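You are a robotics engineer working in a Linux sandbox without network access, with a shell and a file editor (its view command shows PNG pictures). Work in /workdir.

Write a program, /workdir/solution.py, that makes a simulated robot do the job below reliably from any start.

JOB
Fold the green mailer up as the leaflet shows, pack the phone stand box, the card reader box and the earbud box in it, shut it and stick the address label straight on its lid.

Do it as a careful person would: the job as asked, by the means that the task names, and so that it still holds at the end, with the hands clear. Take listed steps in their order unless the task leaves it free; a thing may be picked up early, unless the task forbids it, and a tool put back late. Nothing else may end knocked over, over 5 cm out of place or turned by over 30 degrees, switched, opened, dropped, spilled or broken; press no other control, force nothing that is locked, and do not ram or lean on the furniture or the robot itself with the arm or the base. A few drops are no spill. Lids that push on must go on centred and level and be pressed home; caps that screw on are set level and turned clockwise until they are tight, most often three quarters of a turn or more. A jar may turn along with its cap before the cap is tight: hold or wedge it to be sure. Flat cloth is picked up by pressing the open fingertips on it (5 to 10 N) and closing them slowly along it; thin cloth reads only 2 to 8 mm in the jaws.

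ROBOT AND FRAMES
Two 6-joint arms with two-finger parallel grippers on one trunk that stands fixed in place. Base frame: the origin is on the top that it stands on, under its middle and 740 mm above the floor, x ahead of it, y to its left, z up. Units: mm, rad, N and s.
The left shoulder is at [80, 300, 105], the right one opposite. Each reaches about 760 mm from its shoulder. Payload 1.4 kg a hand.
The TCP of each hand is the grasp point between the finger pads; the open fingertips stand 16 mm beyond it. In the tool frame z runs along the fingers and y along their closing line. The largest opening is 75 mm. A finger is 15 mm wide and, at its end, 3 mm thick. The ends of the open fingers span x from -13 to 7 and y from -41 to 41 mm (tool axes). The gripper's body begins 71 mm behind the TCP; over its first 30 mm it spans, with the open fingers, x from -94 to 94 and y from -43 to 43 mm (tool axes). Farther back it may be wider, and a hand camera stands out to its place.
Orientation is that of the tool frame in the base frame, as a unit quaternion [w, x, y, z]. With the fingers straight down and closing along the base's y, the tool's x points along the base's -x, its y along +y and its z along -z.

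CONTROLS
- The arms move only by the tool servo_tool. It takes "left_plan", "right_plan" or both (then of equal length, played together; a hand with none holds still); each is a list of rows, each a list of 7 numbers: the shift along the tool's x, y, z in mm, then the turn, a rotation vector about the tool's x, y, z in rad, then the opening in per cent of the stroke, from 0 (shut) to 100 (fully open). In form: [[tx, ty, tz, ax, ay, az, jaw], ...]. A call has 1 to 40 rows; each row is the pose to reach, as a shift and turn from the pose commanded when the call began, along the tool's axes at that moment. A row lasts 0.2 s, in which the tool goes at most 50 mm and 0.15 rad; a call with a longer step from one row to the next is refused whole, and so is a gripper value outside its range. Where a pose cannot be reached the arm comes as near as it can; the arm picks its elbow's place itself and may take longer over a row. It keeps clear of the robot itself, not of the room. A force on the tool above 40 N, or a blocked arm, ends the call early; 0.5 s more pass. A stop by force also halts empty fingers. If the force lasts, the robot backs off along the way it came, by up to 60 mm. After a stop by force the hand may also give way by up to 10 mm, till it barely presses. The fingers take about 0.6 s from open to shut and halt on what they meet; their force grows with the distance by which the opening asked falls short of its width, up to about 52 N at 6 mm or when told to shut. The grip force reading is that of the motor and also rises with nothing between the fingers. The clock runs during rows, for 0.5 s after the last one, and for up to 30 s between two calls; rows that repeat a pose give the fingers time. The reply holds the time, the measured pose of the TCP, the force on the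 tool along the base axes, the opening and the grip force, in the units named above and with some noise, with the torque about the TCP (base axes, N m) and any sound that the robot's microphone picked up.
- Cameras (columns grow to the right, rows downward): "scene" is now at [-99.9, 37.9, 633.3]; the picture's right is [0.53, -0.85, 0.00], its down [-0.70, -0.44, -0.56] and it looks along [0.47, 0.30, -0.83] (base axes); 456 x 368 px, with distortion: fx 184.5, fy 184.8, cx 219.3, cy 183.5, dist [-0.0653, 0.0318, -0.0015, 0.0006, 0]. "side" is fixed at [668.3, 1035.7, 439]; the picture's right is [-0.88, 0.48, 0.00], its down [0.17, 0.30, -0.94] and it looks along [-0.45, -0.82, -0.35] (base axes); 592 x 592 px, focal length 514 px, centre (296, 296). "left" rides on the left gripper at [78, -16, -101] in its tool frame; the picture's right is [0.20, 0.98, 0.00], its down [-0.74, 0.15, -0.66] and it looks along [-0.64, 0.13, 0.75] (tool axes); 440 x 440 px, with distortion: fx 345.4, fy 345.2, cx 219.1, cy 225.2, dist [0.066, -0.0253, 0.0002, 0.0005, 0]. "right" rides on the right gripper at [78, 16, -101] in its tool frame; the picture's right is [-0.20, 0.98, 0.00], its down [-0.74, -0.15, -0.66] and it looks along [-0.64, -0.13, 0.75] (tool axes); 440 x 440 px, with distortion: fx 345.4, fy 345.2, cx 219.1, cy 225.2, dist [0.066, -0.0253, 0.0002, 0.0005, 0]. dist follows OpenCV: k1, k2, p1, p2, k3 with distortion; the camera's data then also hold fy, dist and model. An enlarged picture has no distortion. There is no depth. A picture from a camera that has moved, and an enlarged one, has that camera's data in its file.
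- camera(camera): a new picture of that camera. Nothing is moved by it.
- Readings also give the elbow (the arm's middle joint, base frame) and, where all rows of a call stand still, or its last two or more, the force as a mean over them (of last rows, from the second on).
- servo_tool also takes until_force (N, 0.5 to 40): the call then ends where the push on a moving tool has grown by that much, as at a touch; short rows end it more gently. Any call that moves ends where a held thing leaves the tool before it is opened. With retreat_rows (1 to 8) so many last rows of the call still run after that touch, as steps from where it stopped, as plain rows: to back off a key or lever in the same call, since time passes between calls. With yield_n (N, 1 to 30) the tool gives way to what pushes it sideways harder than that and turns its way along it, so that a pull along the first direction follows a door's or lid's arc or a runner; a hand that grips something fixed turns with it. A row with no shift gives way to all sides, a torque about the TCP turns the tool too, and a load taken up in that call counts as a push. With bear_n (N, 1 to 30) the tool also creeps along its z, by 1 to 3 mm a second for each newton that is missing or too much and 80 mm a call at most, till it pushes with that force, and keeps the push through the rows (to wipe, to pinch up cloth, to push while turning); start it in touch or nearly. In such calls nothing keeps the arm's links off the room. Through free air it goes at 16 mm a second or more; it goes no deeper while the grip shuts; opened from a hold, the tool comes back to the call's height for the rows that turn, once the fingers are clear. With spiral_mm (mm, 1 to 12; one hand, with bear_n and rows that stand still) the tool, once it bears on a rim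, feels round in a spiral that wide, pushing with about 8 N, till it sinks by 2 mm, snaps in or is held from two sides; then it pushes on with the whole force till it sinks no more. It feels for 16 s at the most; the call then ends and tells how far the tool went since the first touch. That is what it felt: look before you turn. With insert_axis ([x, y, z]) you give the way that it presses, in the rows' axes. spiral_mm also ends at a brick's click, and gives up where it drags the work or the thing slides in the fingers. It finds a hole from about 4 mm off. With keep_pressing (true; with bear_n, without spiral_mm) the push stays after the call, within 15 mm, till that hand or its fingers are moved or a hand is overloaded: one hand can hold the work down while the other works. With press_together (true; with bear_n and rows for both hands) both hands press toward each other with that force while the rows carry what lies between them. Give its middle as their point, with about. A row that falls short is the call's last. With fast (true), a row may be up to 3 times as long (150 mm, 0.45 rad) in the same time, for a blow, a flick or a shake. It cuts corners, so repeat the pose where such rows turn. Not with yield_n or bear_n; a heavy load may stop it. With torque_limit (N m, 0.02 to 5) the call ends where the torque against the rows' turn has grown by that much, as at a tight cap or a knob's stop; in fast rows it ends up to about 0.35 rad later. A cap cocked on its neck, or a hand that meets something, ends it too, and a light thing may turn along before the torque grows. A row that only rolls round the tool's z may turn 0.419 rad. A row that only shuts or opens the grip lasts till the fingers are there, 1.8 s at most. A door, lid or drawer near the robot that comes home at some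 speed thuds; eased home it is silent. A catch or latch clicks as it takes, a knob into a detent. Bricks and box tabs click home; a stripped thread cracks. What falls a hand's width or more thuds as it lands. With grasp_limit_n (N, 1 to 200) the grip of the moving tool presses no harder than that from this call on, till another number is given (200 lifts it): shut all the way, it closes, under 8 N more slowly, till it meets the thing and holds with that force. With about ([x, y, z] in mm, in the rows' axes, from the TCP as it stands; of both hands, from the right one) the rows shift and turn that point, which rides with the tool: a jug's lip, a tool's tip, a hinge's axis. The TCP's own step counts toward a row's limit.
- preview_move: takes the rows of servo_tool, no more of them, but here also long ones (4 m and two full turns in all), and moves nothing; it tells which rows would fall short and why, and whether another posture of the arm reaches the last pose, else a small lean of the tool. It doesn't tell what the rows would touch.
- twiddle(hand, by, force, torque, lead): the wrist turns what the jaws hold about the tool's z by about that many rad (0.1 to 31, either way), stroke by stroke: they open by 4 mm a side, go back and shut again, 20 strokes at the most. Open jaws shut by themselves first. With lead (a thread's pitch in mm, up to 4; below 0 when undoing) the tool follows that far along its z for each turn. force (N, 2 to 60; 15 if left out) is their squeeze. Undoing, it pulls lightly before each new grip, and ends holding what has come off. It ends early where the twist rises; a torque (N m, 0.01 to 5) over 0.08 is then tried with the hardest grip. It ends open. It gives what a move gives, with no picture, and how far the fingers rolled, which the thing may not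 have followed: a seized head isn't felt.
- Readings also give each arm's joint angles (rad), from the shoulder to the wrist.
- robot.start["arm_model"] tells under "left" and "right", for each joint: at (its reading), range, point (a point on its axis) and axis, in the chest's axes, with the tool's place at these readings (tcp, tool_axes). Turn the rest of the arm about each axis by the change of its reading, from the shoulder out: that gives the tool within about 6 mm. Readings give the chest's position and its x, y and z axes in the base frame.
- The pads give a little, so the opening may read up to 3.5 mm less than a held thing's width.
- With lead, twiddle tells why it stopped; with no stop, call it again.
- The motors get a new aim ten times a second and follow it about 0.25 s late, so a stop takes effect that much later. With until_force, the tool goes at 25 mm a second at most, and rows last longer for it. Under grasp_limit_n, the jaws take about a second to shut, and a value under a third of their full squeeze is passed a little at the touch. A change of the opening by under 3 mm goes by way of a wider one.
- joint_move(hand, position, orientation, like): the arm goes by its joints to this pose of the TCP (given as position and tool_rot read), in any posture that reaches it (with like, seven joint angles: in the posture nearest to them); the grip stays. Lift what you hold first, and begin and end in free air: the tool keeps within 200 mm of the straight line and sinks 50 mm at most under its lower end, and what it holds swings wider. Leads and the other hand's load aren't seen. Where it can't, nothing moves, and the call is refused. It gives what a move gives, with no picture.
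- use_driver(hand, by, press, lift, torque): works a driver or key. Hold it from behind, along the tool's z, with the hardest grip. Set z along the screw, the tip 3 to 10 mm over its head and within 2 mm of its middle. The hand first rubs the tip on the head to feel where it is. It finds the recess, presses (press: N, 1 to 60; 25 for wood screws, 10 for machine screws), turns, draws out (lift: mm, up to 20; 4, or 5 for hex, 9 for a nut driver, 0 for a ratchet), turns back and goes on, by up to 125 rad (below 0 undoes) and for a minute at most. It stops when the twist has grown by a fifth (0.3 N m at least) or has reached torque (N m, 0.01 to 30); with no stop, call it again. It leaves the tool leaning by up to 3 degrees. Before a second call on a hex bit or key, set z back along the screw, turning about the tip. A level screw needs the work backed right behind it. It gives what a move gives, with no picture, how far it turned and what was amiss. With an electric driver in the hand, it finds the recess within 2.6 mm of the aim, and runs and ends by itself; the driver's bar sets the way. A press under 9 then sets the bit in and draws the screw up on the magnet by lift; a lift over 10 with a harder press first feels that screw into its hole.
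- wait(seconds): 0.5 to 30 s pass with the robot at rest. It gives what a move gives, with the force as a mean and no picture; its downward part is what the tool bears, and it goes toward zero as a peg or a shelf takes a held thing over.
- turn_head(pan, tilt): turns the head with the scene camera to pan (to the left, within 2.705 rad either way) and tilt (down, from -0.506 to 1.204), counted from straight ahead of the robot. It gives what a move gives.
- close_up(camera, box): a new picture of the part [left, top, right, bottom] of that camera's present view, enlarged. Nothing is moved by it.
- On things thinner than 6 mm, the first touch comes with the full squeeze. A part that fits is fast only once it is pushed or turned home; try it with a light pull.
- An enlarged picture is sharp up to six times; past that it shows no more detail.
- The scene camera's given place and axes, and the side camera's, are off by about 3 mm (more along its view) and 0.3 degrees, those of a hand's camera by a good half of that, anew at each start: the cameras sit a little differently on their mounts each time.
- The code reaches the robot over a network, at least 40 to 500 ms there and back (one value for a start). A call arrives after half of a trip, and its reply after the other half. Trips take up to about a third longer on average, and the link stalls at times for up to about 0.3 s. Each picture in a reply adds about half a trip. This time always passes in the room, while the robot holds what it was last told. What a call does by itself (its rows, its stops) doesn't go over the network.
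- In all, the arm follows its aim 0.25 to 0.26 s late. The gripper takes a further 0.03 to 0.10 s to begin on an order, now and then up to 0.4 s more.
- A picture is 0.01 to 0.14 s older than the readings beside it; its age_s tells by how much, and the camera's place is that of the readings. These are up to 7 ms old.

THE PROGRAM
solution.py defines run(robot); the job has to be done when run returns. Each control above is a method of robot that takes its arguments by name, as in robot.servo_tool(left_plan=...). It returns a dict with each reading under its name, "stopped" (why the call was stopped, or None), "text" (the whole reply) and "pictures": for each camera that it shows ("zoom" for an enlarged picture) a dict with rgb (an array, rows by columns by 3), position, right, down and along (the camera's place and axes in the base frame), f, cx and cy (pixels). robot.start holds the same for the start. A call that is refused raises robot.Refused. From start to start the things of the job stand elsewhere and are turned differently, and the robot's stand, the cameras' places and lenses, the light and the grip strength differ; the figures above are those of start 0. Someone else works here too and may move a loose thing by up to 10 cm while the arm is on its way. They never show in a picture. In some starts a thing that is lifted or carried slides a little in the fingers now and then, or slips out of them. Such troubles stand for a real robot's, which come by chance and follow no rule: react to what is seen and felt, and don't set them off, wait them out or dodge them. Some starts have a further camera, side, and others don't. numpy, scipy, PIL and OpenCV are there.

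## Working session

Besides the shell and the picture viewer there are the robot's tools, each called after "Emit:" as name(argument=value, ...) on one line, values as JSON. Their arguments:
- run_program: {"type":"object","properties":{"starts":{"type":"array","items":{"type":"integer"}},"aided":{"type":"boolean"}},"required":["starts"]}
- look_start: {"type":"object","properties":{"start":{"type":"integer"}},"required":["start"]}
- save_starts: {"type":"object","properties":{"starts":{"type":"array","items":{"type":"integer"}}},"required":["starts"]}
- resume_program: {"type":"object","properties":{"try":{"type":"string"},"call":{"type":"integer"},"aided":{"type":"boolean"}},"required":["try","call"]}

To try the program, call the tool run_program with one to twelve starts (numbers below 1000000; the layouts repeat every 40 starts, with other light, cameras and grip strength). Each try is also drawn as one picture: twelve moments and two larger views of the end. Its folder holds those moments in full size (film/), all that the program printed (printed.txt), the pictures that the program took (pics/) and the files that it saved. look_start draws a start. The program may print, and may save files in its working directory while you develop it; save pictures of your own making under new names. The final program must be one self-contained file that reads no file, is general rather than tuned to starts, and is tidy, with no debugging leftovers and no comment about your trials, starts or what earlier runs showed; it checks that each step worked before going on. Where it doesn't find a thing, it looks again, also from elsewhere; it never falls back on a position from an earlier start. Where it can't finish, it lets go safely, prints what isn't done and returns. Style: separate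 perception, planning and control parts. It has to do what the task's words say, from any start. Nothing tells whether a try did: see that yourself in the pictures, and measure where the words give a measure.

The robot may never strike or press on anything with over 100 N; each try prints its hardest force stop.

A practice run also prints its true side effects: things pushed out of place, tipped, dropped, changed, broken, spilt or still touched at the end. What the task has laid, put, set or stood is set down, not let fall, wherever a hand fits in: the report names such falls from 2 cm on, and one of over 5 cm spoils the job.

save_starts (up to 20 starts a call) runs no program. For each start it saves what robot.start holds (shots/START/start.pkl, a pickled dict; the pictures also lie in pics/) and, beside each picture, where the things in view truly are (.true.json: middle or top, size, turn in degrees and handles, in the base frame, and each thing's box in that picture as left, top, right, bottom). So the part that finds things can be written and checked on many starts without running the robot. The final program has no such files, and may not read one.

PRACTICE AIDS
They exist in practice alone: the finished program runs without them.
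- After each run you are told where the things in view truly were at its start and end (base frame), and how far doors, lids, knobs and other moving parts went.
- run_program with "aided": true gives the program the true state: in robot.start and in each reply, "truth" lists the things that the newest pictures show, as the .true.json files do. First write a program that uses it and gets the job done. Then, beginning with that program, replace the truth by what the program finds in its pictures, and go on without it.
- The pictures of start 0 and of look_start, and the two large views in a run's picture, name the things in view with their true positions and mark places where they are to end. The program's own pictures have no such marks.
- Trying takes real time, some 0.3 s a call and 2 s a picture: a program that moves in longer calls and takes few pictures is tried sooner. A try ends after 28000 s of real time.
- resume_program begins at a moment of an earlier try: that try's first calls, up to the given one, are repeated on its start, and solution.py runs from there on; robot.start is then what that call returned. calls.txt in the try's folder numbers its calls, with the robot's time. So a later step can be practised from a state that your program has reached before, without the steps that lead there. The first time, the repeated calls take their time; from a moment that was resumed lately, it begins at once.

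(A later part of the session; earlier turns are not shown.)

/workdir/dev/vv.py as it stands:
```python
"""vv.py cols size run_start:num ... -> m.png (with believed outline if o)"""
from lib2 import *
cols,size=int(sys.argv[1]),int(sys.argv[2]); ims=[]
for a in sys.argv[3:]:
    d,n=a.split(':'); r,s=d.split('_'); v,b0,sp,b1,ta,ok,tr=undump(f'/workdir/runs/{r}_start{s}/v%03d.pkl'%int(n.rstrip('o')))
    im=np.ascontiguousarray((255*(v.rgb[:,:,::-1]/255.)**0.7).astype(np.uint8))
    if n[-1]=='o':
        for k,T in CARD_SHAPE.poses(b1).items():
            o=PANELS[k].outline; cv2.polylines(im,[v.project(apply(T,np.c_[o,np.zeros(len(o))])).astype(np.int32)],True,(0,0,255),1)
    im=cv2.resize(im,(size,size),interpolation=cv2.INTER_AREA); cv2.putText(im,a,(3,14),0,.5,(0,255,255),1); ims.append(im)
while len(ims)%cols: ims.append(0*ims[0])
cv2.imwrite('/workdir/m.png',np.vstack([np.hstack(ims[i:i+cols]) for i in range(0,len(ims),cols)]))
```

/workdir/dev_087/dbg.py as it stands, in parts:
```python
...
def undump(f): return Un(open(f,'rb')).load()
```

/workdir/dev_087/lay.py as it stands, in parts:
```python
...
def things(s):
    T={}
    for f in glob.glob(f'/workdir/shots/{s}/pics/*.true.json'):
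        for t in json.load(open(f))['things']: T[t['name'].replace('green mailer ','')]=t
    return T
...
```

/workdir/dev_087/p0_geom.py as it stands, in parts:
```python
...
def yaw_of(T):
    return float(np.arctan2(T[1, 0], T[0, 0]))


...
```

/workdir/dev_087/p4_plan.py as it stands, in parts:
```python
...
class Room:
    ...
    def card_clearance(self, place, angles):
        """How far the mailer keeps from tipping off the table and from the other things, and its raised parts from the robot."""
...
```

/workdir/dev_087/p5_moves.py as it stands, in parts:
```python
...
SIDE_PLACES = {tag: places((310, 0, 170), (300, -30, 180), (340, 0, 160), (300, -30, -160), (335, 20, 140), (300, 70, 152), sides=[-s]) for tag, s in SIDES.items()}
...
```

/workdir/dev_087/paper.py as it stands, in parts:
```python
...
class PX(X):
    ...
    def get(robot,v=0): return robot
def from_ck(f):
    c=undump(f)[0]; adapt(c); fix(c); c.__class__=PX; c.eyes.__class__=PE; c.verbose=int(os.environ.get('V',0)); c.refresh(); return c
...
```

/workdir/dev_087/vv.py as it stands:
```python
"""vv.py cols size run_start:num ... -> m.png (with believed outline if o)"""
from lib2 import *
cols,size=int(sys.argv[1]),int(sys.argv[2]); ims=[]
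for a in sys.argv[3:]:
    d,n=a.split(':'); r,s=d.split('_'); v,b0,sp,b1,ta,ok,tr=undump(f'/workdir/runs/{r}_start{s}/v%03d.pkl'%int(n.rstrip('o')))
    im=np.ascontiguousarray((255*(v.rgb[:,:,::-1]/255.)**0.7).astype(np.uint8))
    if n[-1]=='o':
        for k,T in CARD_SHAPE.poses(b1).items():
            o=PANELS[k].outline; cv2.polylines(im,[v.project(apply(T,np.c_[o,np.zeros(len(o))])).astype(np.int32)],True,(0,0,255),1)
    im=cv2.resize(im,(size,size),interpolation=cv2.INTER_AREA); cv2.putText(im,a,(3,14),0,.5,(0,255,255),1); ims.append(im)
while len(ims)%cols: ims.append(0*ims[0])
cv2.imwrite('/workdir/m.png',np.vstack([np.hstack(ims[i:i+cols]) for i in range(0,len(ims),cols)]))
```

```bash
cd /workdir; for s in 52 54 77; do echo == $s; grep "DONE crease_tuck" -A36 runs/087_start$s/log.txt | sed -E 's/(fe[+-]|be[+-]|top[+-]|inner[+-]|outer[+-])=-?[0-9]+ ?//g' | awk '/DONE shut/{exit} {print}' | grep -v "IN phone" | cut -c1-170; done
```

```text
== 52
DONE crease_tuck call 807 t=1676 cpu=93 [275.   0.] -141 front=89 back=84 lid=2 tuck=52 wing+=97 wing-=98
   label believed [ 213.  587. -114.] true (array([212., 585.,  75.]), 66.0, 0)
   see133 left True 40/50 err [0 1] 0.2 t0 0.1s ~6(98)
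   see134 scene True 155/174 err [0 1] 0.1 t0 0.1s ~6(98)
  astride [62 -2 27] e [ 1 -2 -1] f0 l0.0 w30.1 g0 [ 0 -1  2] M[0 0] y-0 t0 
  grip [63  0 25] e [ 1  0 -3] f0 l0.0 w1.9 g53 [-3 -6  1] M[0 0] y-0 t0 
  slide [-77  64  25] e [-138   64   -3] f0 l0.0 w1.9 g53 [0 7 0] M[-43  12] y29 t0 
   see135 left True 34/48 err [-3  3] 0.4 t0 0.1s ~6(98)
   see136 scene True 131/170 err [0 0] 0.4 t0 0.1s ~6(98)
PLAN right 0.3 b74 d57 -> b96 d58 hold [-70.  -0.]b0 d40
   see137 left False 0/20 err [0 0] 0.4 t0 0.2s ~6(98)
   see138 scene True 79/98 err [0 0] 0.3 t0 0.1s ~6(98)
  stop [-72   3  24] e [-2  2 -2] f0 l0.0 w0.0 g41 [-1  2  2] M[ 0 -1] y-0 t0 
   see139 right True 46/51 err [1 1] 0.1 t0 0.5s ~6(98)
  near [-66  -1 230] e [ 1 -1  0] f0 l0.0 w74.3 g0 [-1 -1  0] M[-1 -1] y-0 t0 tuck=53 
  bend [-56   0 215] e [-3  0 -3] f0 l0.0 w74.3 g0 [-1  6  4] M[-1 -1] y-0 t0 tuck=53 
  bend [-35   1 205] e [-2  1  0] f0 l0.0 w74.2 g0 [-1  5  4] M[-1 -1] y-0 t0 lid=6 tuck=69 
  bend [-18   2 189] e [-3  2  0] f0 l0.0 w66.3 g0 [-2 -5  0] M[-1 -1] y-0 t0 lid=8 tuck=86 
  bend [  1   2 171] e [2 2 1] f0 l0.0 w56.6 g0 [0 3 5] M[-1 -1] y-0 t0 back=90 lid=10 tuck=103 
  bend [  7   4 155] e [-1  4  2] f0 l0.0 w44.1 g5 [-1  0  7] M[-1 -1] y-0 t0 back=91 lid=18 tuck=115 
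  bend [ 28   2 133] e [3 2 2] f0 l0.0 w41.6 g2 [-3 -4  0] M[-1 -1] y-0 t0 back=91 lid=35 tuck=114 
  bend [ 39   3 110] e [5 3 0] f0 l0.0 w38.6 g2 [-4 -5  0] M[-5  0] y-0 t0 back=91 lid=52 tuck=108 
  bend [44  2 94] e [5 2 1] f0 l0.0 w40.3 g2 [-4 -5  1] M[-6 -1] y-0 t0 back=91 lid=60 tuck=108 
  bend [47  2 78] e [ 5  2 -1] f0 l0.0 w40.5 g3 [-4 -4  0] M[-6 -1] y-0 t0 back=91 lid=68 tuck=107 
  free [  3   0 108] e [-3  0  4] f0 l0.0 w57.9 g1 [5 4 5] M[-9 -2] y-0 t0 back=91 lid=62 tuck=105 
  free [  0   0 102] e [-8  0  2] f0 l0.0 w70.1 g1 [2 5 4] M[-8 -1] y-0 t0 back=91 lid=64 tuck=104 
  free [ 6  0 92] e [-6  0  2] f0 l0.0 w70.1 g1 [3 5 5] M[-7 -1] y-0 t0 back=91 lid=72 tuck=102 
  shut [11 -1 75] e [-2 -1 -5] f0 l0.0 w70.3 g0 [-2  0  3] M[-7 -1] y-0 t0 back=91 lid=86 tuck=94 
   see140 right True 59/70 err [2 1] -0.2 t0 0.1s ~6(99)
   see141 scene True 133/170 err [2 1] -0.2 t0 0.5s ~6(99) backe-=83~1(90)
  TRUE front=89 back=91 lid=86 tuck=94 wing+=97 wing-=98
  TRUE front=89 back=91 lid=86 tuck=94 wing+=97 wing-=98
== 54
DONE crease_tuck call 806 t=1541 cpu=84 [310. -10.] -170 front=88 back=85 lid=-5 tuck=52 wing+=98 wing-=102
   label believed [186. 616. -87.] true (array([183., 612.,  75.]), 94.0, 0)
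   see127 left True 48/57 err [4 0] 0.2 t0 0.1s ~6(99) fronte-=132~6(90) ~6(98)
  astride [63 -5 27] e [ 2 -5 -1] f0 l0.0 w29.0 g0 [1 0 2] M[ 4 -1] y-0 t0 
  grip [62 -2 27] e [ 1 -2 -1] f0 l0.0 w2.0 g54 [-1  3  3] M[ 4 -1] y-0 t0 
  slide [-65   3  26] e [-126    3   -2] f0 l0.0 w2.0 g54 [-4  6  4] M[-10 -30] y-32 t0 
   see128 left True 50/57 err [4 0] 0.1 t0 0.2s ~6(99) fronte-=132~6(90) ~6(98)
   see129 scene True 109/139 err [4 0] 0.0 t0 0.5s ~6(99) fronte-=132~6(90) ~6(98)
MISS {'front ear-': '132>90'}
PLAN right 0.4 b74 d57 -> b96 d58 hold [-71.  -0.]b0 d40
   see130 left True 16/21 err [5 0] 0.0 t0 0.1s ~6(99) backe-=99~3(90) ~6(98)
   see131 scene True 53/63 err [5 0] -0.0 t0 0.0s ~6(99) backe-=99~3(90) ~6(98)
  stop [-75   2  24] e [-5  1 -1] f0 l0.0 w0.0 g38 [-3  4  1] M[-4 -2] y0 t0 
   see132 right True 45/51 err [5 0] -0.0 t0 0.5s ~6(99) backe-=99~3(90) ~6(98)
  near [-82  -3 230] e [ 2 -3  0] f0 l0.0 w74.3 g0 [ 0 -5 -5] M[-4 -2] y0 t0 tuck=53 
  bend [-73   1 219] e [-3  1  1] f0 l0.0 w74.3 g0 [-2  6  4] M[-4 -2] y0 t0 tuck=53 
  bend [-39   0 206] e [-4  0  1] f0 l0.0 w74.5 g0 [-2  5  4] M[-4 -2] y0 t0 lid=4 tuck=67 
  bend [-19   2 191] e [-3  2  2] f0 l0.0 w66.4 g0 [0 5 5] M[-4 -2] y0 t0 lid=9 tuck=85 
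  bend [ -3   2 175] e [0 2 4] f0 l0.0 w56.4 g1 [-1  0  3] M[-4 -2] y0 t0 back=90 lid=12 tuck=100 
  bend [  6   5 158] e [0 5 4] f0 l0.0 w43.4 g2 [-1 -2  6] M[-5 -1] y0 t0 back=91 lid=16 tuck=114 
  STOP stopped in row 4 (right hand): the held thing left the tool; the comma
  bend [ 26   5 134] e [3 5 2] f0 l0.0 w44.8 g1 [ 3 -1  4] M[-5 -1] y0 t0 back=91 lid=34 tuck=115 
  bend [ 42   4 111] e [9 4 0] f0 l0.0 w40.8 g2 [-2 -4  0] M[-9 -1] y0 t0 back=91 lid=52 tuck=108 
  bend [47  4 95] e [8 4 0] f0 l0.0 w40.8 g0 [-1 -1  1] M[-9 -1] y0 t0 back=91 lid=60 tuck=107 
  bend [50  4 78] e [ 9  4 -1] f0 l0.0 w41.0 g1 [-4 -3  0] M[-9 -1] y0 t0 back=91 lid=69 tuck=106 
  free [  1   0 107] e [-5  0  3] f0 l0.0 w58.1 g1 [4 4 5] M[-9 -1] y0 t0 back=91 lid=61 tuck=105 
  free [  4  -1 100] e [-4 -1  0] f0 l0.0 w70.3 g1 [-2 -2  0] M[-8 -1] y0 t0 back=91 lid=66 tuck=70 
  free [ 5 -1 91] e [-5 -1  0] f0 l0.0 w70.2 g0 [2 4 3] M[-8 -1] y0 t0 back=91 lid=73 tuck=68 
  shut [10 -2 76] e [-3 -2 -5] f0 l0.0 w70.3 g2 [-4  0  4] M[-8 -1] y0 t0 back=91 lid=85 tuck=60 
   see133 right False 45/51 err [ 7 -2] -0.0 t0 1.2s lid=90~5(55) tuck=90~5(60) backe-=99~4(90) ~6(99)
   see134 scene True 64/112 err [5 0] -0.2 t0 1.7s lid=90~5(55) tuck=90~5(60) backe-=99~4(90) ~6(99)
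   see135 right False 64/112 err [7 1] 0.8 t0 1.4s lid=90~5(53) tuck=90~5(63) ~6(100) backe-=99~4(90) ~6(99)
   see136 right True 60/120 err [7 0] 0.6 t0 1.6s lid=90~5(53) tuck=90~5(63) ~6(100) backe-=99~4(90) ~6(99)
MISS {'lid': '90>53', 'tuck': '90>63'}
  TRUE back=91 lid=53 tuck=63 wing-=101
  TRUE back=91 lid=53 tuck=63 wing-=101
== 77
DONE crease_tuck call 1137 t=2090 cpu=161 [288. 280.] -11 front=91 back=82 lid=-3 tuck=57 wing+=92 wing-=94
   label believed [141.  -5.  71.] true (array([141.,  -1.,  75.]), -108.0, 0)
   see220 left True 44/49 err [ 1 -3] 0.3 t0 0.1s ~6(99)
   see221 scene True 156/189 err [ 3 -3] 0.3 t0 0.4s ~6(99) fronte-=96~5(90)
  astride [56 50 24] e [-5  0 -4] f0 l0.0 w30.3 g0 [ 0 -1  2] M[-4  2] y-0 t0 back=84 
  grip [60 50 23] e [-2  0 -5] f0 l0.0 w2.0 g53 [-4 -2  1] M[-4  2] y1 t1 back=84 
  slide [ 59 -38  23] e [ -3 -88  -5] f0 l0.0 w2.0 g53 [3 1 2] M[  13 -101] y17 t0 back=84 
   see222 left True 40/51 err [ 1 -6] -0.2 t0 0.1s ~6(99)
   see223 scene True 112/180 err [ 2 -5] 0.0 t0 1.4s ~6(99)
PLAN left 1.8 b-78 d49 -> b-95 d50 hold [-74. -20.]b38 d40
   see224 right True 39/55 err [ 2 -5] -0.1 t0 0.3s backe-=74~7(90)
   see225 scene True 81/132 err [ 3 -5] -0.0 t0 1.2s backe-=74~7(90)
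  stop [-78 -22  25] e [-4 -1  0] f0 l0.0 w0.0 g41 [-3 -7  1] M[-2  5] y0 t0 back=84 lid=-6 tuck=53 
   see226 left True 29/33 err [ 3 -4] 0.0 t0 0.1s tuck=59~2(53) fronte-=96~6(90) backe-=74~7(90)
   see227 scene True 58/107 err [ 2 -4] 0.1 t0 1.3s tuck=59~2(53) fronte-=96~6(90) backe-=74~7(90)
  near [-82 -21 230] e [ 0 -1  1] f0 l0.0 w74.2 g0 [ 1  1 -2] M[-2  5] y-0 t0 tuck=53 
  bend [-71 -17 214] e [-2  3 -3] f0 l0.0 w74.1 g0 [-2 -2  3] M[-2  5] y-0 t0 tuck=55 
  bend [-47 -17 201] e [-3  3 -6] f0 l0.0 w74.1 g0 [-1  1  4] M[-2  5] y-0 t0 lid=5 tuck=73 
  bend [-24 -18 187] e [ 1  2 -5] f0 l0.0 w66.2 g1 [0 3 4] M[-2  5] y-0 t0 back=87 lid=11 tuck=91 
  bend [ -7 -19 171] e [ 3  1 -3] f0 l0.0 w55.9 g1 [0 0 4] M[-2  5] y-0 t0 back=88 lid=6 tuck=109 
  bend [ -2 -19 152] e [-2  1 -4] f0 l0.0 w43.3 g2 [-1  1  5] M[-2  5] y-0 t0 back=91 lid=13 tuck=126 
  bend [ 15 -20 131] e [-2  0 -4] f0 l0.0 w41.8 g1 [-1 -1  4] M[0 4] y-0 t0 back=91 lid=27 tuck=132 
  bend [ 25 -21 112] e [-4 -1 -3] f0 l0.0 w44.1 g1 [-3  1 -1] M[0 4] y-0 t0 back=91 lid=38 tuck=132 
  bend [ 29 -20  96] e [-5  0 -3] f0 l0.0 w40.4 g0 [-4  0  3] M[1 4] y-0 t0 back=91 lid=48 tuck=138 
  bend [ 32 -21  82] e [-6 -1 -2] f0 l0.0 w44.0 g2 [-4 -1  2] M[1 4] y-0 t0 back=91 lid=55 tuck=135 
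  free [-16 -21 114] e [-16  -1   7] f0 l0.0 w63.7 g6 [2 2 8] M[1 3] y-0 t0 back=91 lid=40 tuck=110 
  free [-28 -22 113] e [-31  -2  10] f0 l0.0 w71.2 g8 [ 2  2 14] M[2 3] y1 t0 back=91 lid=32 tuck=104 
  free [-28 -24 107] e [-35  -4  13] f0 l0.0 w71.5 g12 [-2  9 20] M[2 3] y1 t0 back=91 lid=36 tuck=115 
  shut [-30 -29 101] e [-39  -9  16] f0 l0.0 w71.8 g16 [ 1  6 28] M[-3 -1] y4 t0 back=91 lid=42 tuck=127 
  STOP stopped in row 5 (left hand): the held thing left the tool; the comman
   see228 left False 58/107 err [-33 -14] -6.9 t0 1.6s lid=90~5(23) tuck=90~5(106) backe-=74~7(90)
   see229 scene False 58/107 err [-33 -14] -6.9 t0 1.7s lid=90~5(23) tuck=90~5(105) backe-=74~7(90)
   see230 left False 58/107 err [ -1 -34] -11.9 t0 1.4s lid=90~5(21) ~6(99) backe-=74~7(90)
   see231 left False 58/107 err [  3 -32] 1.1 t0 1.4s lid=90~5(9) tuck=90~5(74) backe-=74~7(90)
MISS {'lid': '90>9', 'tuck': '90>74', 'back ear-': '74>90'}
  TRUE back=91 lid=9 tuck=74 wing+=94 wing-=93
```

```bash
cd /workdir; grep -n "^class \|    def " dev/p7_eyes.py | tr '\n' ';' | cut -c1-1800; echo; sed -n '/^class Eyes/,/def find_box/p' dev/p7_eyes.py
```

```text
15:class Belief:;18:    def __init__(self):;22:    def __contains__(self, name):;25:    def __getitem__(self, name):;28:    def spread(self, name):;31:    def put(self, name, values, spread, part=slice(None)):;40:    def forget(self, name):;43:    def blur(self, name, spread, part=slice(None), keep=1.0):;51:    def sensitivity(self, source, eye):;60:    def fit(self, view, name, rough=False):;66:        def model(z):;121:    def patch(shape, T):;140:class Ground:;145:    def __init__(self, view, place):;153:    def add(self, view):;159:    def cells(self, xy):;162:    def outline(self):;168:    def fixtures(self):;192:    def room_at(self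, xy):;203:class Eyes:;206:    def __init__(self, arms):;214:    def prepared(self, view, source, eye):;225:    def scene_view(self, picture):;230:    def hand_view(self, hand, picture=None):;238:    def turn_head(self, point):;243:    def whole_view(self):;247:    def head_view(self, point, radius):;259:    def fit(self, view, name, rough=False):;264:    def find_box(self, view, name):;281:    def sees_top(self, view, name, T):;289:    def find_blank(self, view):;298:    def track(self, view, worked=()):;319:    def seek_mailer(self, view):;331:    def seek_panel(self, view, name, before, good):;350:    def doubt(self, name):;354:    def recall(self, belief):;359:    def expect(self, angles=(), spread=3.0, place=None, slip=0.0):;370:    def solids(self):;376:    def place(self):;380:    def angles(self):;

class Eyes:
    """Takes pictures and keeps the belief up to date with them."""

    def __init__(self, arms):
        self.arms, self.robot, self.belief = arms, arms.robot, Belief()
        self.belief.put("scene", np.zeros(6), [2.5, 2.5, 5, .005, .005, .005])
        for hand in HANDS:
            self.belief.put(hand, arms[hand].kin.errors, Kinematics.SPREAD)
        self.posture = {hand: arms[hand].q for hand in HANDS}
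        self.head = self.robot.start["pictures"]["scene"]

    def prepared(self, view, source, eye):
        """A view from the best-known place of its camera, with the robot blocked out."""
        view.source, view.eye, view.pose = source, eye, eye(self.belief[source])
        for hand in HANDS:
            arm, doubt = self.arms[hand], min(2.5 + 400 * self.belief.spread(hand)[:3].min(), 12)
            view.block_hand(arm.pose, arm.opening, 3.5 if hand == source else doubt)
            balls = np.c_[arm_balls(arm.kin, arm.true_q, arm.opening), RADII][RADII > 9]
            view.block_balls(np.vstack([balls[-9:] if hand == source else balls + [0, 0, 0, doubt / 2], [(*arm.kin.base[:2], z, 45) for z in (20, 60)]]))
        view.block_balls(POLE[:-2])
        return view

    def scene_view(self, picture):
        view = View(picture)
        given = view.pose
        return self.prepared(view, "scene", lambda errors: given @ pose(rot(errors[3:]), errors[:3]))

    def hand_view(self, hand, picture=None):
        picture = picture or self.arms.take(self.robot.camera(camera=hand))["pictures"][hand]
        arm = self.arms[hand]
        q, heading, keep = arm.q, arm.heading, np.exp(-np.linalg.norm(arm.q - self.posture[hand]) / 0.6)
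        self.belief.blur(hand, Kinematics.SPREAD[Kinematics.LOCAL] * np.sqrt(1 - keep ** 2), Kinematics.LOCAL, keep)
        self.posture[hand] = q
        return self.prepared(View(picture), hand, lambda errors: arm.camera(q, heading, errors))

    def turn_head(self, point):
        pan = np.clip(np.arctan2(point[1], point[0] + 160), -2.7, 2.7)
        self.arms.take(self.robot.turn_head(pan=float(pan), tilt=float(min(np.arctan2(630, np.hypot(point[0] + 100, point[1])), 1.2))))
        return self.whole_view()

    def whole_view(self):
        self.head = self.arms.take(self.robot.camera(camera="scene"))["pictures"]["scene"]
        return self.scene_view(self.head)

    def head_view(self, point, radius):
        """An enlarged picture of a ball, from the head."""
        points = point + radius * np.vstack([np.eye(3), -np.eye(3)[:2]])
        head = View(self.head)
        if not head.shows(head.project(points), 0).all():
            head = self.turn_head(point)
        uv = np.clip(head.project(points), 0, head.size)
        half = min(max(np.ptp(uv, axis=0).max() / 2, 36), head.size.min() / 2)
        middle = np.clip((uv.min(0) + uv.max(0)) / 2, half, head.size - half)
        box = [int(v) for v in (*(middle - half), *(middle + half))]
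        return self.scene_view(self.arms.take(self.robot.close_up(camera="scene", box=box))["pictures"]["zoom"])

    def fit(self, view, name, rough=False):
        good = self.belief.fit(view, name, rough)
        self.recall(self.belief)
        return good

    def find_box(self, view, name):
```

```bash
cd /workdir; cat dev/p3_ctl.py; grep "DONE raise_side_-" -A16 runs/087_start78/log.txt | cut -c1-200
```

```text
# ----------------------------------------------------------------------------
# Control, part 1: moving the arms
# ----------------------------------------------------------------------------

LAG = np.array([0.7, 3.0, 1.5, 10, 9.5, 8]) * 1e-3  # by how much friction keeps each turning joint behind its aim
NO_FORCE = np.zeros(3)


class Trouble(Exception):
    """A step did not work."""


def read_pose(reply, hand):
    w, x, y, z = reply[hand + "_tool_rot"]
    return pose(Rotation.from_quat([x, y, z, w]).as_matrix(), reply[hand + "_position"])


class Goal:
    """A true tool pose, a jaw opening, and the force that a spot of the tool is to exert there. None keeps what was."""

    def __init__(self, pose=None, opening=None, force=NO_FORCE, spot=(0, 0, TIP)):
        self.pose, self.opening, self.force, self.spot = pose, opening, force, spot


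class Arm:
    """What is known of one arm: its readings, and the aim that it was last given."""

    def __init__(self, hand, start):
        self.hand = hand
        self.kin = Kinematics(start["arm_model"][hand], np.array(start["chest position"]))
        self.heading = np.zeros(6)
        self.q = self.kin.rest.copy()
        self.read(start)
        self.aim_here()
        self.jaw = min(self.opening, FULL)
        self.mount = inv(self.read_pose) @ View(start["pictures"][hand]).pose

    def read(self, reply):
        q = np.array(reply[self.hand + "_joint angles"])[JOINTS]
        self.heading = np.clip(self.heading + (q - self.q) / 0.004, -1, 1)
        self.q, self.read_pose = q, read_pose(reply, self.hand)
        self.opening = reply[self.hand + "_gripper_width"]
        self.grip = reply[self.hand + "_finger_force"]
        self.force = np.array(reply[self.hand + "_force"])

    def aim_here(self):
        self.q_aim, self.sent = self.q.copy(), self.read_pose
        self.trim, self.drive, self.give = np.zeros((3, 6))

    def regain(self):
        """In free air: where the tool rests far from its aim, the robot's own aim is not the one on record."""
        meant = self.kin.as_read(self.q_aim)
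        if np.dot(gap(meant, self.read_pose), (1, 100)) > 22:
            print("   REGAIN", self.hand, np.round(gap(meant, self.read_pose), 3))
            self.sent = self.read_pose @ inv(meant) @ self.sent
            return True
        return False

    @property
    def true_q(self):
        return self.q + self.kin.departure(self.q, self.heading)

    @property
    def pose(self):
        """Where the tool truly is."""
        return self.kin.forward(self.true_q)

    @property
    def aim(self):
        return self.kin.true_pose(self.q_aim)

    @property
    def tip(self):
        return apply(self.pose, (0, 0, TIP))

    def camera(self, q, heading, errors):
        """Where the hand's camera is at some readings, if the arm errs so."""
        tool = self.kin.frame_for(errors) @ self.kin.as_read(q + self.kin.departure(q, heading, errors))
        return tool @ self.mount @ pose(rot(errors[27:30]), errors[24:27])

    def softness(self, spot):
        """The matrix that turns a force at a spot of the tool into the mm that it gives."""
        levers = self.kin.levers(self.q, spot)
        return levers.T @ (levers / STIFFNESS[:, None]) / 1000


class Arms:
    """Moves both arms along paths of true tool poses."""

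    def __init__(self, robot):
        self.robot = robot
        self.arm = {hand: Arm(hand, robot.start) for hand in HANDS}
        self.reply, self.clicks = robot.start, 0

    def __getitem__(self, hand):
        return self.arm[hand]

    def take(self, reply):
        self.reply = reply
        self.clicks += "click" in reply.get("text", "")
        if "left_position" in reply:
            for arm in self.arm.values():
                arm.read(reply)
        return reply

    def wait(self, seconds):
        self.take(self.robot.wait(seconds=seconds))

    def move(self, paths, step=30.0, turn=0.12, hold=0, **options):
        """Runs paths {hand: [Goal, ...]} side by side in straight pieces. Returns None, or why the move ended early."""
        stops = {}
        for hand, path in paths.items():
            arm = self.arm[hand]
            stops[hand] = [(arm.aim, arm.give, arm.jaw)]
            for goal in path:
                T, _, jaw = stops[hand][-1]
                T = T if goal.pose is None else goal.pose
                give = arm.kin.yielding(arm.kin.inverse(T), goal.force, goal.spot)
                stops[hand].append((T, give, jaw if goal.opening is None else goal.opening))
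        rows = {hand: [] for hand in paths}
        for i in range(1, max(len(s) for s in stops.values())):
            ends = {hand: (s[min(i, len(s)) - 1], s[min(i, len(s) - 1)]) for hand, s in stops.items()}
            gaps = [gap(a[0], b[0]) for a, b in ends.values()]
            count = max(1, *(int(np.ceil(max(d / step, a / turn) - 1e-3)) for d, a in gaps))
            for hand, (a, b) in ends.items():
                for t in np.arange(1, count + 1) / count:
                    q = self.arm[hand].kin.inverse(blend(a[0], b[0], t))
                    rows[hand].append((q, a[1] + (b[1] - a[1]) * t, a[2] + (b[2] - a[2]) * t))
        return self.play({hand: r + r[-1:] * hold for hand, r in rows.items()}, **options)

    def play(self, rows, holding=False, **options):
        """Runs rows {hand: [(joint readings, the joints' give, opening), ...]} of equal length.

        Where a thing leaves the fingers, they go on unless they are to keep holding it."""
        for _ in range(1000):
            rows = self.within_limits(rows)
            why = self.send({hand: each[:40] for hand, each in rows.items()}, **options)
            done = 40
            if why:
                if "left the tool" not in why or (holding and min(self.arm[hand].opening for hand in rows) < 0.8):
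                    return why
                done = int(re.search(r"row (\d+)", why)[1])
                for hand, each in rows.items():
                    self.arm[hand].jaw = each[min(done, len(each)) - 1][2]
                done = max(min(done, len(each) - 1), 1)
            rows = {hand: each[done:] for hand, each in rows.items()}
            if not any(rows.values()):
                break
        return None

    def send(self, rows, **options):
        plans, last = {}, {}
        for hand, each in rows.items():
            arm, plans[hand + "_plan"] = self.arm[hand], []
            for q, give, jaw in each:
                arm.drive = np.clip(arm.drive + (q - arm.q_aim) / 0.003, -1, 1)
                arm.trim = arm.trim * np.exp(-np.abs(q - arm.q_aim).max())
                arm.q_aim, arm.give, arm.jaw = q, give, jaw
                last[hand] = arm.kin.as_read(np.clip(q + give + arm.trim + LAG * arm.drive, arm.kin.low + 0.025, arm.kin.high - 0.025))
                D = inv(arm.sent) @ last[hand]
                plans[hand + "_plan"].append([*map(float, D[:3, 3]), *map(float, rotvec(D[:3, :3])), float(np.clip(100 * jaw / FULL, 0, 100))])
        try:
            reply = self.take(self.robot.servo_tool(**plans, **options))
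        except self.robot.Refused as refusal:
            for arm in self.arm.values():
                sent = arm.sent
                arm.aim_here()
                arm.sent = sent
            return str(refusal)
        short = [line for line in reply["text"].splitlines() if "out of reach" in line or "short by" in line]
        for hand, arm in self.arm.items():
            arm.sent = last.get(hand, arm.sent)
            if reply["stopped"] or any(line.startswith(hand) for line in short):
                arm.aim_here()
        return reply["stopped"] or (short[0] if short else None)

    def within_limits(self, rows):
        """The same rows, with more put in wherever a step would be too long."""
        def fill(a, b):
            share = 0
            for hand in rows:
                ends = np.array([a[hand][0] + a[hand][1], b[hand][0] + b[hand][1]])
                distance, angle = gap(*self.arm[hand].kin.forward(ends))
                share = max(share, distance / 38, angle / 0.105, np.abs(ends[0] - ends[1]).max() / 0.2)
            if share <= 1:
                return [b]
            count = int(np.ceil(share))
            parts = [{h: tuple(u + (v - u) * i / count for u, v in zip(a[h], b[h])) for h in rows} for i in range(count + 1)]
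            return [row for pair in zip(parts, parts[1:]) for row in fill(*pair)]

        done = [{hand: (self.arm[hand].q_aim, self.arm[hand].give, self.arm[hand].jaw) for hand in rows}]
        for row in zip(*rows.values()):
            done += fill(done[-1], dict(zip(rows, row)))
        return {hand: [row[hand] for row in done[1:]] for hand in rows}

    def settle(self, hands, tries=3, tolerance=0.8):
        """Trims the aims in free air until the tools stand where they are wanted."""
        for _ in range(tries):
            off = [self.arm[h] for h in hands if np.linalg.norm(self.arm[h].tip - apply(self.arm[h].aim, (0, 0, TIP))) > tolerance]
            if not off:
                break
            for arm in off:
                arm.trim = np.clip(arm.trim + 0.7 * (arm.q_aim - arm.q), -0.03, 0.03)
            self.play({arm.hand: [(arm.q_aim, arm.give, arm.jaw)] * 2 for arm in off})
DONE raise_side_- call 406 t=849 cpu=43 [322.  21.] -20 front=78 back=78 fe+=81 be+=79 inner+=22 wing+=2 fe-=80 be-=78 outer-=39 inner-=26
   see75 left True 61/75 err [ 4 -2] 0.5 t0 0.1s
  astride [65  1 30] e [-1  1  2] f0 l0.0 w38.2 g0 [ 0 -1  2] M[-4  0] y-0 t0 
  grip [63  1 27] e [ 1  1 -1] f0 l0.0 w2.5 g34 [ 8 -3  2] M[-4  2] y-0 t0 front=90 fe-=86 outer-=36
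  STOP stopped in row 5 (left hand): the force on the tool passed its limit a
lock_side: stopped in row 5 (left hand): the force on the tool passed its limit at 40 N (the readings are from after the stop); the commanded pose is now the measured one
  at call 413
   see76 scene False 61/75 err [-65  -4] 8.5 t0 1.4s front=77~3(85)
   REGAIN left [16.95  0.1 ]
   see77 scene False 61/75 err [-65  -4] 8.5 t0 1.2s front=77~3(85)
   see78 scene False 61/75 err [-65  -4] 8.5 t0 10.3s front=77~10(85)
lock_side: the mailer is not found
  at call 419
   see79 scene False 61/75 err [-65  -4] 8.5 t0 1.2s front=77~10(85)
   see80 scene False 61/75 err [-65  -4] 8.5 t0 9.9s front=77~10(85)
   see81 scene False 61/75 err [-65  -4] 8.5 t0 11.2s front=77~10(85)
lock_side: the mailer is not found
```

```bash
cd /workdir; sed -n '60,119p;264,385p' dev/p7_eyes.py
```

```text
    def fit(self, view, name, rough=False):
        """Fits a thing to a picture, and takes over what that tells if the fit is good."""
        shape, camera, values = SHAPES[name], view.eye(self[view.source]), self[name]
        H = np.vstack([self.sensitivity(view.source, view.eye), np.eye(len(self.mean))[self.slot[name]]])
        L = np.linalg.cholesky(H @ self.doubt @ H.T + 1e-10 * np.eye(len(H)))

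        def model(z):
            y = L @ z
            return camera @ pose(rot(y[3:6]), y[:3]), shape.poses(values + y[6:])

        z = fit_outline(view, shape, model, np.zeros(len(H)), 9) if rough else np.zeros(len(H))
        if shape is CARD_SHAPE:
            z, doubt, parts, met = best_fit(view, shape, model, fit_edges(view, shape, model, z, (12, 7, 4))[0] if rough else z)
        else:
            z, doubt, parts, met = fit_edges(view, shape, model, z, (7, 4, 2.5, 2))
        good = met.sum() >= max(15, 0.5 * len(met)) and np.abs(z).max() < 5
        if good:
            gain = self.doubt @ np.linalg.solve(L, H).T
            self.mean = self.mean + gain @ z
            self.doubt = self.doubt + gain @ (doubt - np.eye(len(z))) @ gain.T
            view.pose = view.eye(self[view.source])
        self.sought, self.met = parts, met
        return good


def top_view(view, image, height, low, high, cell):
    """An image of a view as seen from above on a level plane, rows along x, and where the view shows that plane."""
    x, y = np.meshgrid(np.arange(low[0], high[0], cell), np.arange(low[1], high[1], cell), indexing="ij")
    uv = view.project(np.stack([x, y, 0 * x + height], -1))
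    return view.sample(image, uv), view.clear(uv)


def search_mailer(view, cell=5.0, radius=66):
    """Where the flat blank best covers the green in a picture, and what share of it is seen there."""
    low = np.array([-500.0, -1000.0])
    green, clear = top_view(view, view.colour("green"), CARD, low, (1000, 1000), cell)
    votes, best = (np.where(green > 0.04, 1, -1) * clear).astype(np.float32), (0, None)
    for yaw in np.radians(np.arange(0, 360, 5)):
        stamp = np.zeros((2 * radius + 1,) * 2, np.float32)
        for panel in PANELS.values():
            cv2.fillPoly(stamp, [np.round((panel.outline @ rot(EZ * yaw)[:2, :2].T)[:, ::-1] / cell + radius).astype(np.int32)], 1)
        _, score, _, at = cv2.minMaxLoc(cv2.matchTemplate(votes, stamp, cv2.TM_CCORR) / stamp.sum())
        if score > best[0]:
            best = score, [*(low + (np.array(at[::-1]) + radius) * cell), wrap(yaw)]
    return best[1], best[0]


def search_box(view, shape, near=None):
    """Where patches of a box's colour and of about its size lie, the likeliest or nearest first."""
    mask = ((view.colour(shape.colour) > 0.06) & (view.blocked == 0)).astype(np.uint8)
    count, _, stats, middles = cv2.connectedComponentsWithStats(cv2.morphologyEx(mask, cv2.MORPH_CLOSE, np.ones((3, 3))))
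    found, half = [], shape.size[2] / 2
    for area, middle in zip(stats[1:, 4], view.ground(middles[1:], shape.foot + half) if count > 1 else ()):
        whole = cv2.contourArea(cv2.convexHull(view.project(middle + shape.corners - EZ * half).astype(np.float32)))
        if 0.3 < area / max(whole, 1) < 1.8 and np.linalg.norm(middle[:2]) < 1100:
            found.append((abs(np.log(area / whole)) if near is None else np.linalg.norm(middle[:2] - near[:2]), *middle[:2]))
    return [np.array(each[1:]) for each in sorted(found)]


def feeder_side(view, xy, yaw):
    def find_box(self, view, name):
        """Looks for a box anywhere in a picture; one from the head is enlarged for it."""
        shape, known = SHAPES[name], name in self.belief
        for xy in search_box(view, shape, self.belief[name] if known else None)[:3]:
            if shape is LABEL and feeder_side(view, xy, best_yaw(view, shape, xy))[1] < 0.5:
                continue
            close = self.head_view(np.r_[xy, shape.foot], 0.5 * shape.size[0] + 50) if view.source == "scene" else view
            xy = [*search_box(close, shape, xy), xy][0]
            yaw, was = best_yaw(close, shape, xy), self.belief[name][2] if known else 0.0
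            yaw = was + wrap(yaw - was, np.pi / 2 if shape.size[0] == shape.size[1] else np.pi)
            before = copy.deepcopy(self.belief)
            self.belief.put(name, [*xy, feeder_side(close, xy, yaw)[0] if shape is LABEL else yaw], [12, 12, 0.2])
            if self.fit(close, name, rough=shape is not LABEL):
                return True
            self.recall(before)
        return False

    def sees_top(self, view, name, T):
        """Whether most of a box's top, in some pose, shows the box's colour."""
        shape = SHAPES[name]
        x, y = np.meshgrid(*[np.linspace(-0.4, 0.4, 9) * size for size in shape.size[:2]])
        uv = view.project(apply(T, np.stack([x, y, 0 * x + shape.size[2]], -1)))
        shown = view.sample(view.colour(shape.colour), uv)[view.clear(uv)]
        return len(shown) > 10 and np.mean(shown > 0.05) > 0.4

    def find_blank(self, view):
        place, share = search_mailer(view)
        if share < 0.3:
            return False
        self.belief.put("mailer", np.r_[place, np.zeros(len(CARD_SHAPE.creases))], np.r_[10, 10, 0.06, np.full(len(CARD_SHAPE.creases), 0.1)])
        self.ground = Ground(view, self.place)
        self.ground.add(view)
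        return self.fit(self.head_view(apply(self.place, (-60, 0, 0)), 240), "mailer")

    def track(self, view, worked=()):
        """Fits the mailer to a picture. Panels that are not where they were thought to be are sought all round their creases.

        So are those just worked on, if the picture does not show them. A mailer that fits nowhere near is sought farther off."""
        self.belief.blur("mailer", [0.5, 0.5, 0.003], slice(3))
        before = copy.deepcopy(self.belief)
        good = self.fit(view, "mailer")
        for part, name in enumerate(CARD_SHAPE.creases, 1):
            met = self.belief.met[self.belief.sought == part]
            if (met.sum() < max(8, 0.75 * len(met)) if name in worked else good and len(met) >= 10 and met.mean() < 0.3):
                if self.seek_panel(view, name, before, good):
                    good = True
                elif good and met.sum() < 0.5 * len(met):
                    self.belief.put("mailer", before["mailer"][2 + part], before.spread("mailer")[2 + part], 2 + part)
        if not good and len(self.belief.met) >= 30:
            self.belief.blur("mailer", [40, 40, 0.15], slice(3))
            good = self.fit(view, "mailer", rough=True) and self.belief.met.sum() > max(50, 0.6 * len(self.belief.met))
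            if not good:
                self.recall(before)
        return good

    def seek_mailer(self, view):
        """Looks for the mailer, folded as it was, well away from where it lay."""
        patches, before, values = Patches(view, "green", 32), copy.deepcopy(self.belief), self.belief["mailer"]
        tried = values[:3] + np.array(list(itertools.product(range(-105, 106, 35), range(-105, 106, 35), (-0.6, -0.3, 0, 0.3, 0.6))))
        misses = [np.square(patches.misses(CARD_SHAPE, view.pose, CARD_SHAPE.poses(np.r_[place, values[3:]]), 1.5)).sum() for place in tried]
        for place in tried[np.argsort(misses)[:3]]:
            self.belief.put("mailer", place, [25, 25, 0.2], slice(3))
            if self.fit(view, "mailer", rough=True) and self.belief.met.mean() > 0.6:
                return True
            self.recall(copy.deepcopy(before))
        return False

    def seek_panel(self, view, name, before, good):
        """Tries a crease at all its angles. If one fits clearly better, the picture is fitted anew from the belief before it."""
        at, tried, scores = CARD_SHAPE.creases.index(name), np.arange(-30, 140, 3.0), []
        values, fitted = self.belief["mailer"], self.belief
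        beyond = [3 + i for i, each in enumerate(CARD_SHAPE.creases) if PANELS[each].parent == name]
        values[beyond] = before["mailer"][beyond]
        for values[3 + at] in tried:
            scores.append(agreement(Edges(view, CARD_SHAPE, view.pose, CARD_SHAPE.poses(values)).met(2.5 if good else 6)))
        self.belief = copy.deepcopy(before)
        self.belief.put("mailer", tried[np.argmax(scores)], 5, 3 + at)
        better = self.fit(view, "mailer") and agreement(self.belief.met) > agreement(fitted.met) + 10
        met = self.belief.met[self.belief.sought == 1 + at]
        if better and met.sum() >= max(8, 0.6 * len(met)):
            before.put("mailer", self.belief["mailer"][3 + at], 5, 3 + at)
            return True
        self.recall(fitted)
        view.pose = view.eye(fitted[view.source])
        return False

    def doubt(self, name):
        """By how many degrees a crease's angle is in doubt."""
        return self.belief.spread("mailer")[3 + CARD_SHAPE.creases.index(name)]

    def recall(self, belief):
        self.belief = belief
        for hand in HANDS:
            self.arms[hand].kin.adopt(belief[hand])

    def expect(self, angles=(), spread=3.0, place=None, slip=0.0):
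        """Takes note of what a move should have done to the mailer, and by how many mm that may have slipped."""
        if slip:
            folded, spreads = np.abs(self.belief["mailer"][3:]) > 8, self.belief.spread("mailer")[3:]
            self.belief.blur("mailer", np.where(folded, 3.0 * (spreads < 6), 1.2 * (spreads < 2)), slice(3, None))
        for name in angles:
            self.belief.put("mailer", angles[name], spread, 3 + CARD_SHAPE.creases.index(name))
        if place is not None:
            self.belief.put("mailer", [*place[:2, 3], yaw_of(place)], np.zeros(3), slice(3))
        self.belief.blur("mailer", [slip, slip, slip / 120], slice(3))

    def solids(self):
        """The loose things that have been found."""
        found = {name: Box(shape.poses(self.belief[name])["box"], shape.size) for name, shape in ITEMS.items() if name in self.belief}
        return {**found, **feeder_solids(flat_pose(*self.belief["label"]) @ shift(-LABEL_AHEAD * EY))} if "label" in self.belief else found

    @property
    def place(self):
        return flat_pose(*self.belief["mailer"][:3])

    @property
    def angles(self):
        return dict(zip(CARD_SHAPE.creases, self.belief["mailer"][3:]))
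```

```bash
cd /workdir; python3 dev/vv.py 3 420 087_78:75o 087_78:76o 087_78:78o; grep -n "label believed" runs/087_start78/log.txt | head -2
```

```text
(no output)
```

View /workdir/m.png

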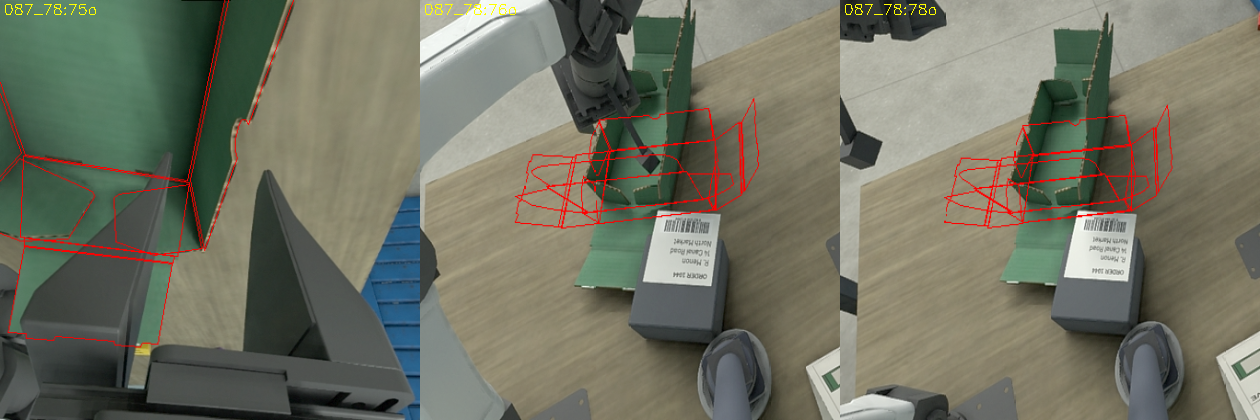

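```bash
cd /workdir; cat > dev/t91.py <<'E'
from paper import *
c=from_ck('/workdir/runs/087_start78/bad_413.pkl'); r=c.room
print({n:(np.round(t.middle),t.low,t.high) for n,t in r.things.items()}, list(r.fixtures))
tr=undump('/workdir/runs/087_start78/bad_413.pkl')[2]
print({n:(t['centre'],t.get('yaw')) for n,t in tr.items() if 'feeder' in n or 'label' in n})
for g in SIDE_PLACES['-']:
    print(np.round(g[:2,3]),round(np.degrees(yaw_of(g))),r.card_clearance(g,c.angles))
E
sh /tmp/py t91.py; cd dev; V=0 LAST=lock_side_- timeout 200 sh /tmp/py paper.py /workdir/runs/087_start78/ck_raise_side_-_*.pkl; sed -n '/^def feeder_solids/,/^$/p' p*.py; grep -n "^FEEDER\|^LABEL" p?_*.py; sed -n '406,414p' ../runs/087_start78/calls.txt | cut -c1-150
```

```text
{'phone stand box': (array([ 460., -543.,    8.]), 0, np.float64(17.0)), 'card reader box': (array([ 138., -525.,    8.]), 0, np.float64(17.0)), 'earbud box': (array([ 292., -604.,   10.]), 0, np.float64(20.0)), 'feeder': (array([147.,  51.,  38.]), 0, 75), 'label': (array([178.,  30.,  75.]), 0, 4)} ['back wall', 'end wall', 'other end wall', 'leaflet']
{'address label': ([162.0, 13.0, 75.0], 60.0), 'label feeder': ([143.0, 53.0, 38.0], 56.0)}
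[310.   0.] 170 1.6191736481147814
[300. -30.] -180 -1.274046891170002
[340.   0.] 160 25.0
[300. -30.] -160 0.0
[335.  20.] 140 9.292674152814346
[300.  70.] 152 0.0
    slid left [372. -11.] 124
    slid right [340.   0.] 160
DONE lock_side_- [340.   0.] 160 cpu 2 sim 96
def feeder_solids(place):
    return {"feeder": Box(place, FEEDER), "label": Box(place @ shift((0, LABEL_AHEAD, LABEL.foot - 2)), (*LABEL.size[:2], 4))}

p5_moves.py:244:LABEL_BEND = (0, 15.3, 0)  # the label's overhang bends about this line along its x
p5_moves.py:572:LABEL_SPOT = (-1.0, 17.0)  # where the leaflet has the label's middle
p5_v3.py:230:LABEL_BEND = (0, 15.3, 0)  # the label's overhang bends about this line along its x
p5_v3.py:522:LABEL_SPOT = (-1.0, 17.0)  # where the leaflet has the label's middle
p7_eyes.py:9:FEEDER, LEAFLET = (120, 118, 75), (420, 195, 270)
p7_eyes.py:10:LABEL = BoxShape("white", (100, 92, 0.2), FEEDER[2])
p7_eyes.py:11:LABEL_AHEAD = 37.0  # how far the label's middle lies from the feeder's, along the label's y
p7_v1.py:9:FEEDER, LEAFLET = (120, 118, 75), (420, 195, 270)
p7_v1.py:10:LABEL = BoxShape("white", (100, 92, 0.2), FEEDER[2])
p7_v1.py:11:LABEL_AHEAD = 37.0  # how far the label's middle lies from the feeder's, along the label's y
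406 848.7 s wait
407 857.2 s servo_tool
408 859.1 s servo_tool
409 859.4 s camera
410 860.9 s servo_tool
411 863.1 s servo_tool
412 871.8 s servo_tool
413 873.8 s servo_tool
414 875.4 s servo_tool
```

```bash
cd /workdir; grep "DONE turn_ear_front ear+" -A26 runs/087_start54/log.txt | grep -v "see[0-9]\|MISS" | cut -c1-190; echo; grep -h -B3 "out of reach" runs/087_start{47,52,54}/log.txt | grep -v "see[0-9]\|MISS" | cut -c1-260
```

```text
DONE turn_ear_front ear+ call 401 t=760 cpu=41 [321. -20.] 20 front=87 back=76 fe+=81 be+=-14 inner+=23 fe-=132 be-=80 outer-=-2 inner-=19
  astride [60  3 30] e [-1  3  2] f0 l0.0 w29.8 g0 [ 0 -2  2] M[-3  2] y-0 t0 fe-=81
  grip [63  0 29] e [1 0 1] f0 l0.0 w2.1 g54 [ 1 -2  1] M[-3  1] y1 t0 front=90 fe-=81
  slide [54  3 29] e [-7  3  1] f0 l0.0 w2.1 g54 [ 4 -7  2] M[-8 23] y-18 t0 front=90 fe-=81
PLAN left 1.8 b-67 d51 -> b-90 d38 hold [  0. -29.]b68 d51
  STOP stopped in row 24 (left hand): the force on the tool passed its limit 
turn_ear: stopped in row 24 (left hand): the force on the tool passed its limit at 40 N (the readings are from after the stop); the commanded pose is now the measured one
  at call 414
PLAN left 1.8 b-67 d51 -> b-90 d38 hold [  0. -29.]b68 d51
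  STOP stopped in row 21 (left hand): the force on the tool passed its limit 
turn_ear: stopped in row 21 (left hand): the force on the tool passed its limit at 40 N (the readings are from after the stop); the commanded pose is now the measured one
  at call 425
  astride [54  2 27] e [-7  2 -1] f0 l0.0 w29.6 g0 [0 0 2] M[-4 -1] y-0 t0 fe-=81 be-=82
  grip [58  0 25] e [-4  0 -3] f0 l0.0 w2.1 g54 [0 0 3] M[-7  0] y-0 t0 fe-=81 be-=82
  slide [81 -2 26] e [20 -2 -2] f0 l0.0 w2.1 g54 [-6  5  0] M[16 -1] y-1 t0 fe-=81 be-=82

DONE lift_front call 96 t=167 cpu=7 [286. 282.] -6 front=66
settle_in: left hand out of reach, approached as far as the arm can: row 1 (row 1: the arm would meet the robot's body; short by 17.0 mm and 0.0 rad)
  at call 101
settle_in: left hand out of reach, approached as far as the arm can: row 1 (row 1: the arm would meet the robot's body; short by 16.0 mm and 0.0 rad)
--
DONE lift_back call 301 t=563 cpu=18 [369. -34.] -21 front=90 back=40 fe+=-24 inner+=25 fe-=-26 inner-=18
PLAN right 1.0 b29 d12 -> b31 d25 hold [ 11. 140.]b-67 d51
stand_back: right hand out of reach, approached as far as the arm can: row 13 (row 13: the arm would meet the other arm; short by 13.0 mm and 0.035 rad)
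--
PLAN right 1.2 b29 d12 -> b31 d25 hold [ 11. 140.]b-67 d51
stand_back: right hand out of reach, approached as far as the arm can: row 14 (row 14: the arm would meet the other arm; short by 22.0 mm and 0.017 rad)
--
  TRUE front=89 back=91 lid=86 tuck=94 be+=90 inner+=99 wing+=97 be-=90 top-=89 wing-=98
  IN phone [ 8 -2 12] y0 t0; card  [10 -1 29] y0 t0; earbu [10 -2 47] y1 t0;
DONE shut_lid call 864 t=1818 cpu=103 [319.  19.] -20 front=90 back=90 lid=88 tuck=90 fe+=88 be+=90 outer+=90 top+=88 inner+=92 wing+=97 fe-=91 be-=83 outer-=85 top-=92 inner-=97 wing-=98
stick_label: left hand out of reach, approached as far as the arm can: row 11 (row 11: the arm is stretched; short by 21.0 mm and 0.07 rad)
--
PLAN left 1.2 b144 d24 -> b180 d42 hold [-36. 106.]b-167 d53
lock_side: right hand out of reach, approached as far as the arm can: row 26 (row 26: the arm can't take that pose from this posture; short by 11.0 mm and 0.017 rad)
```

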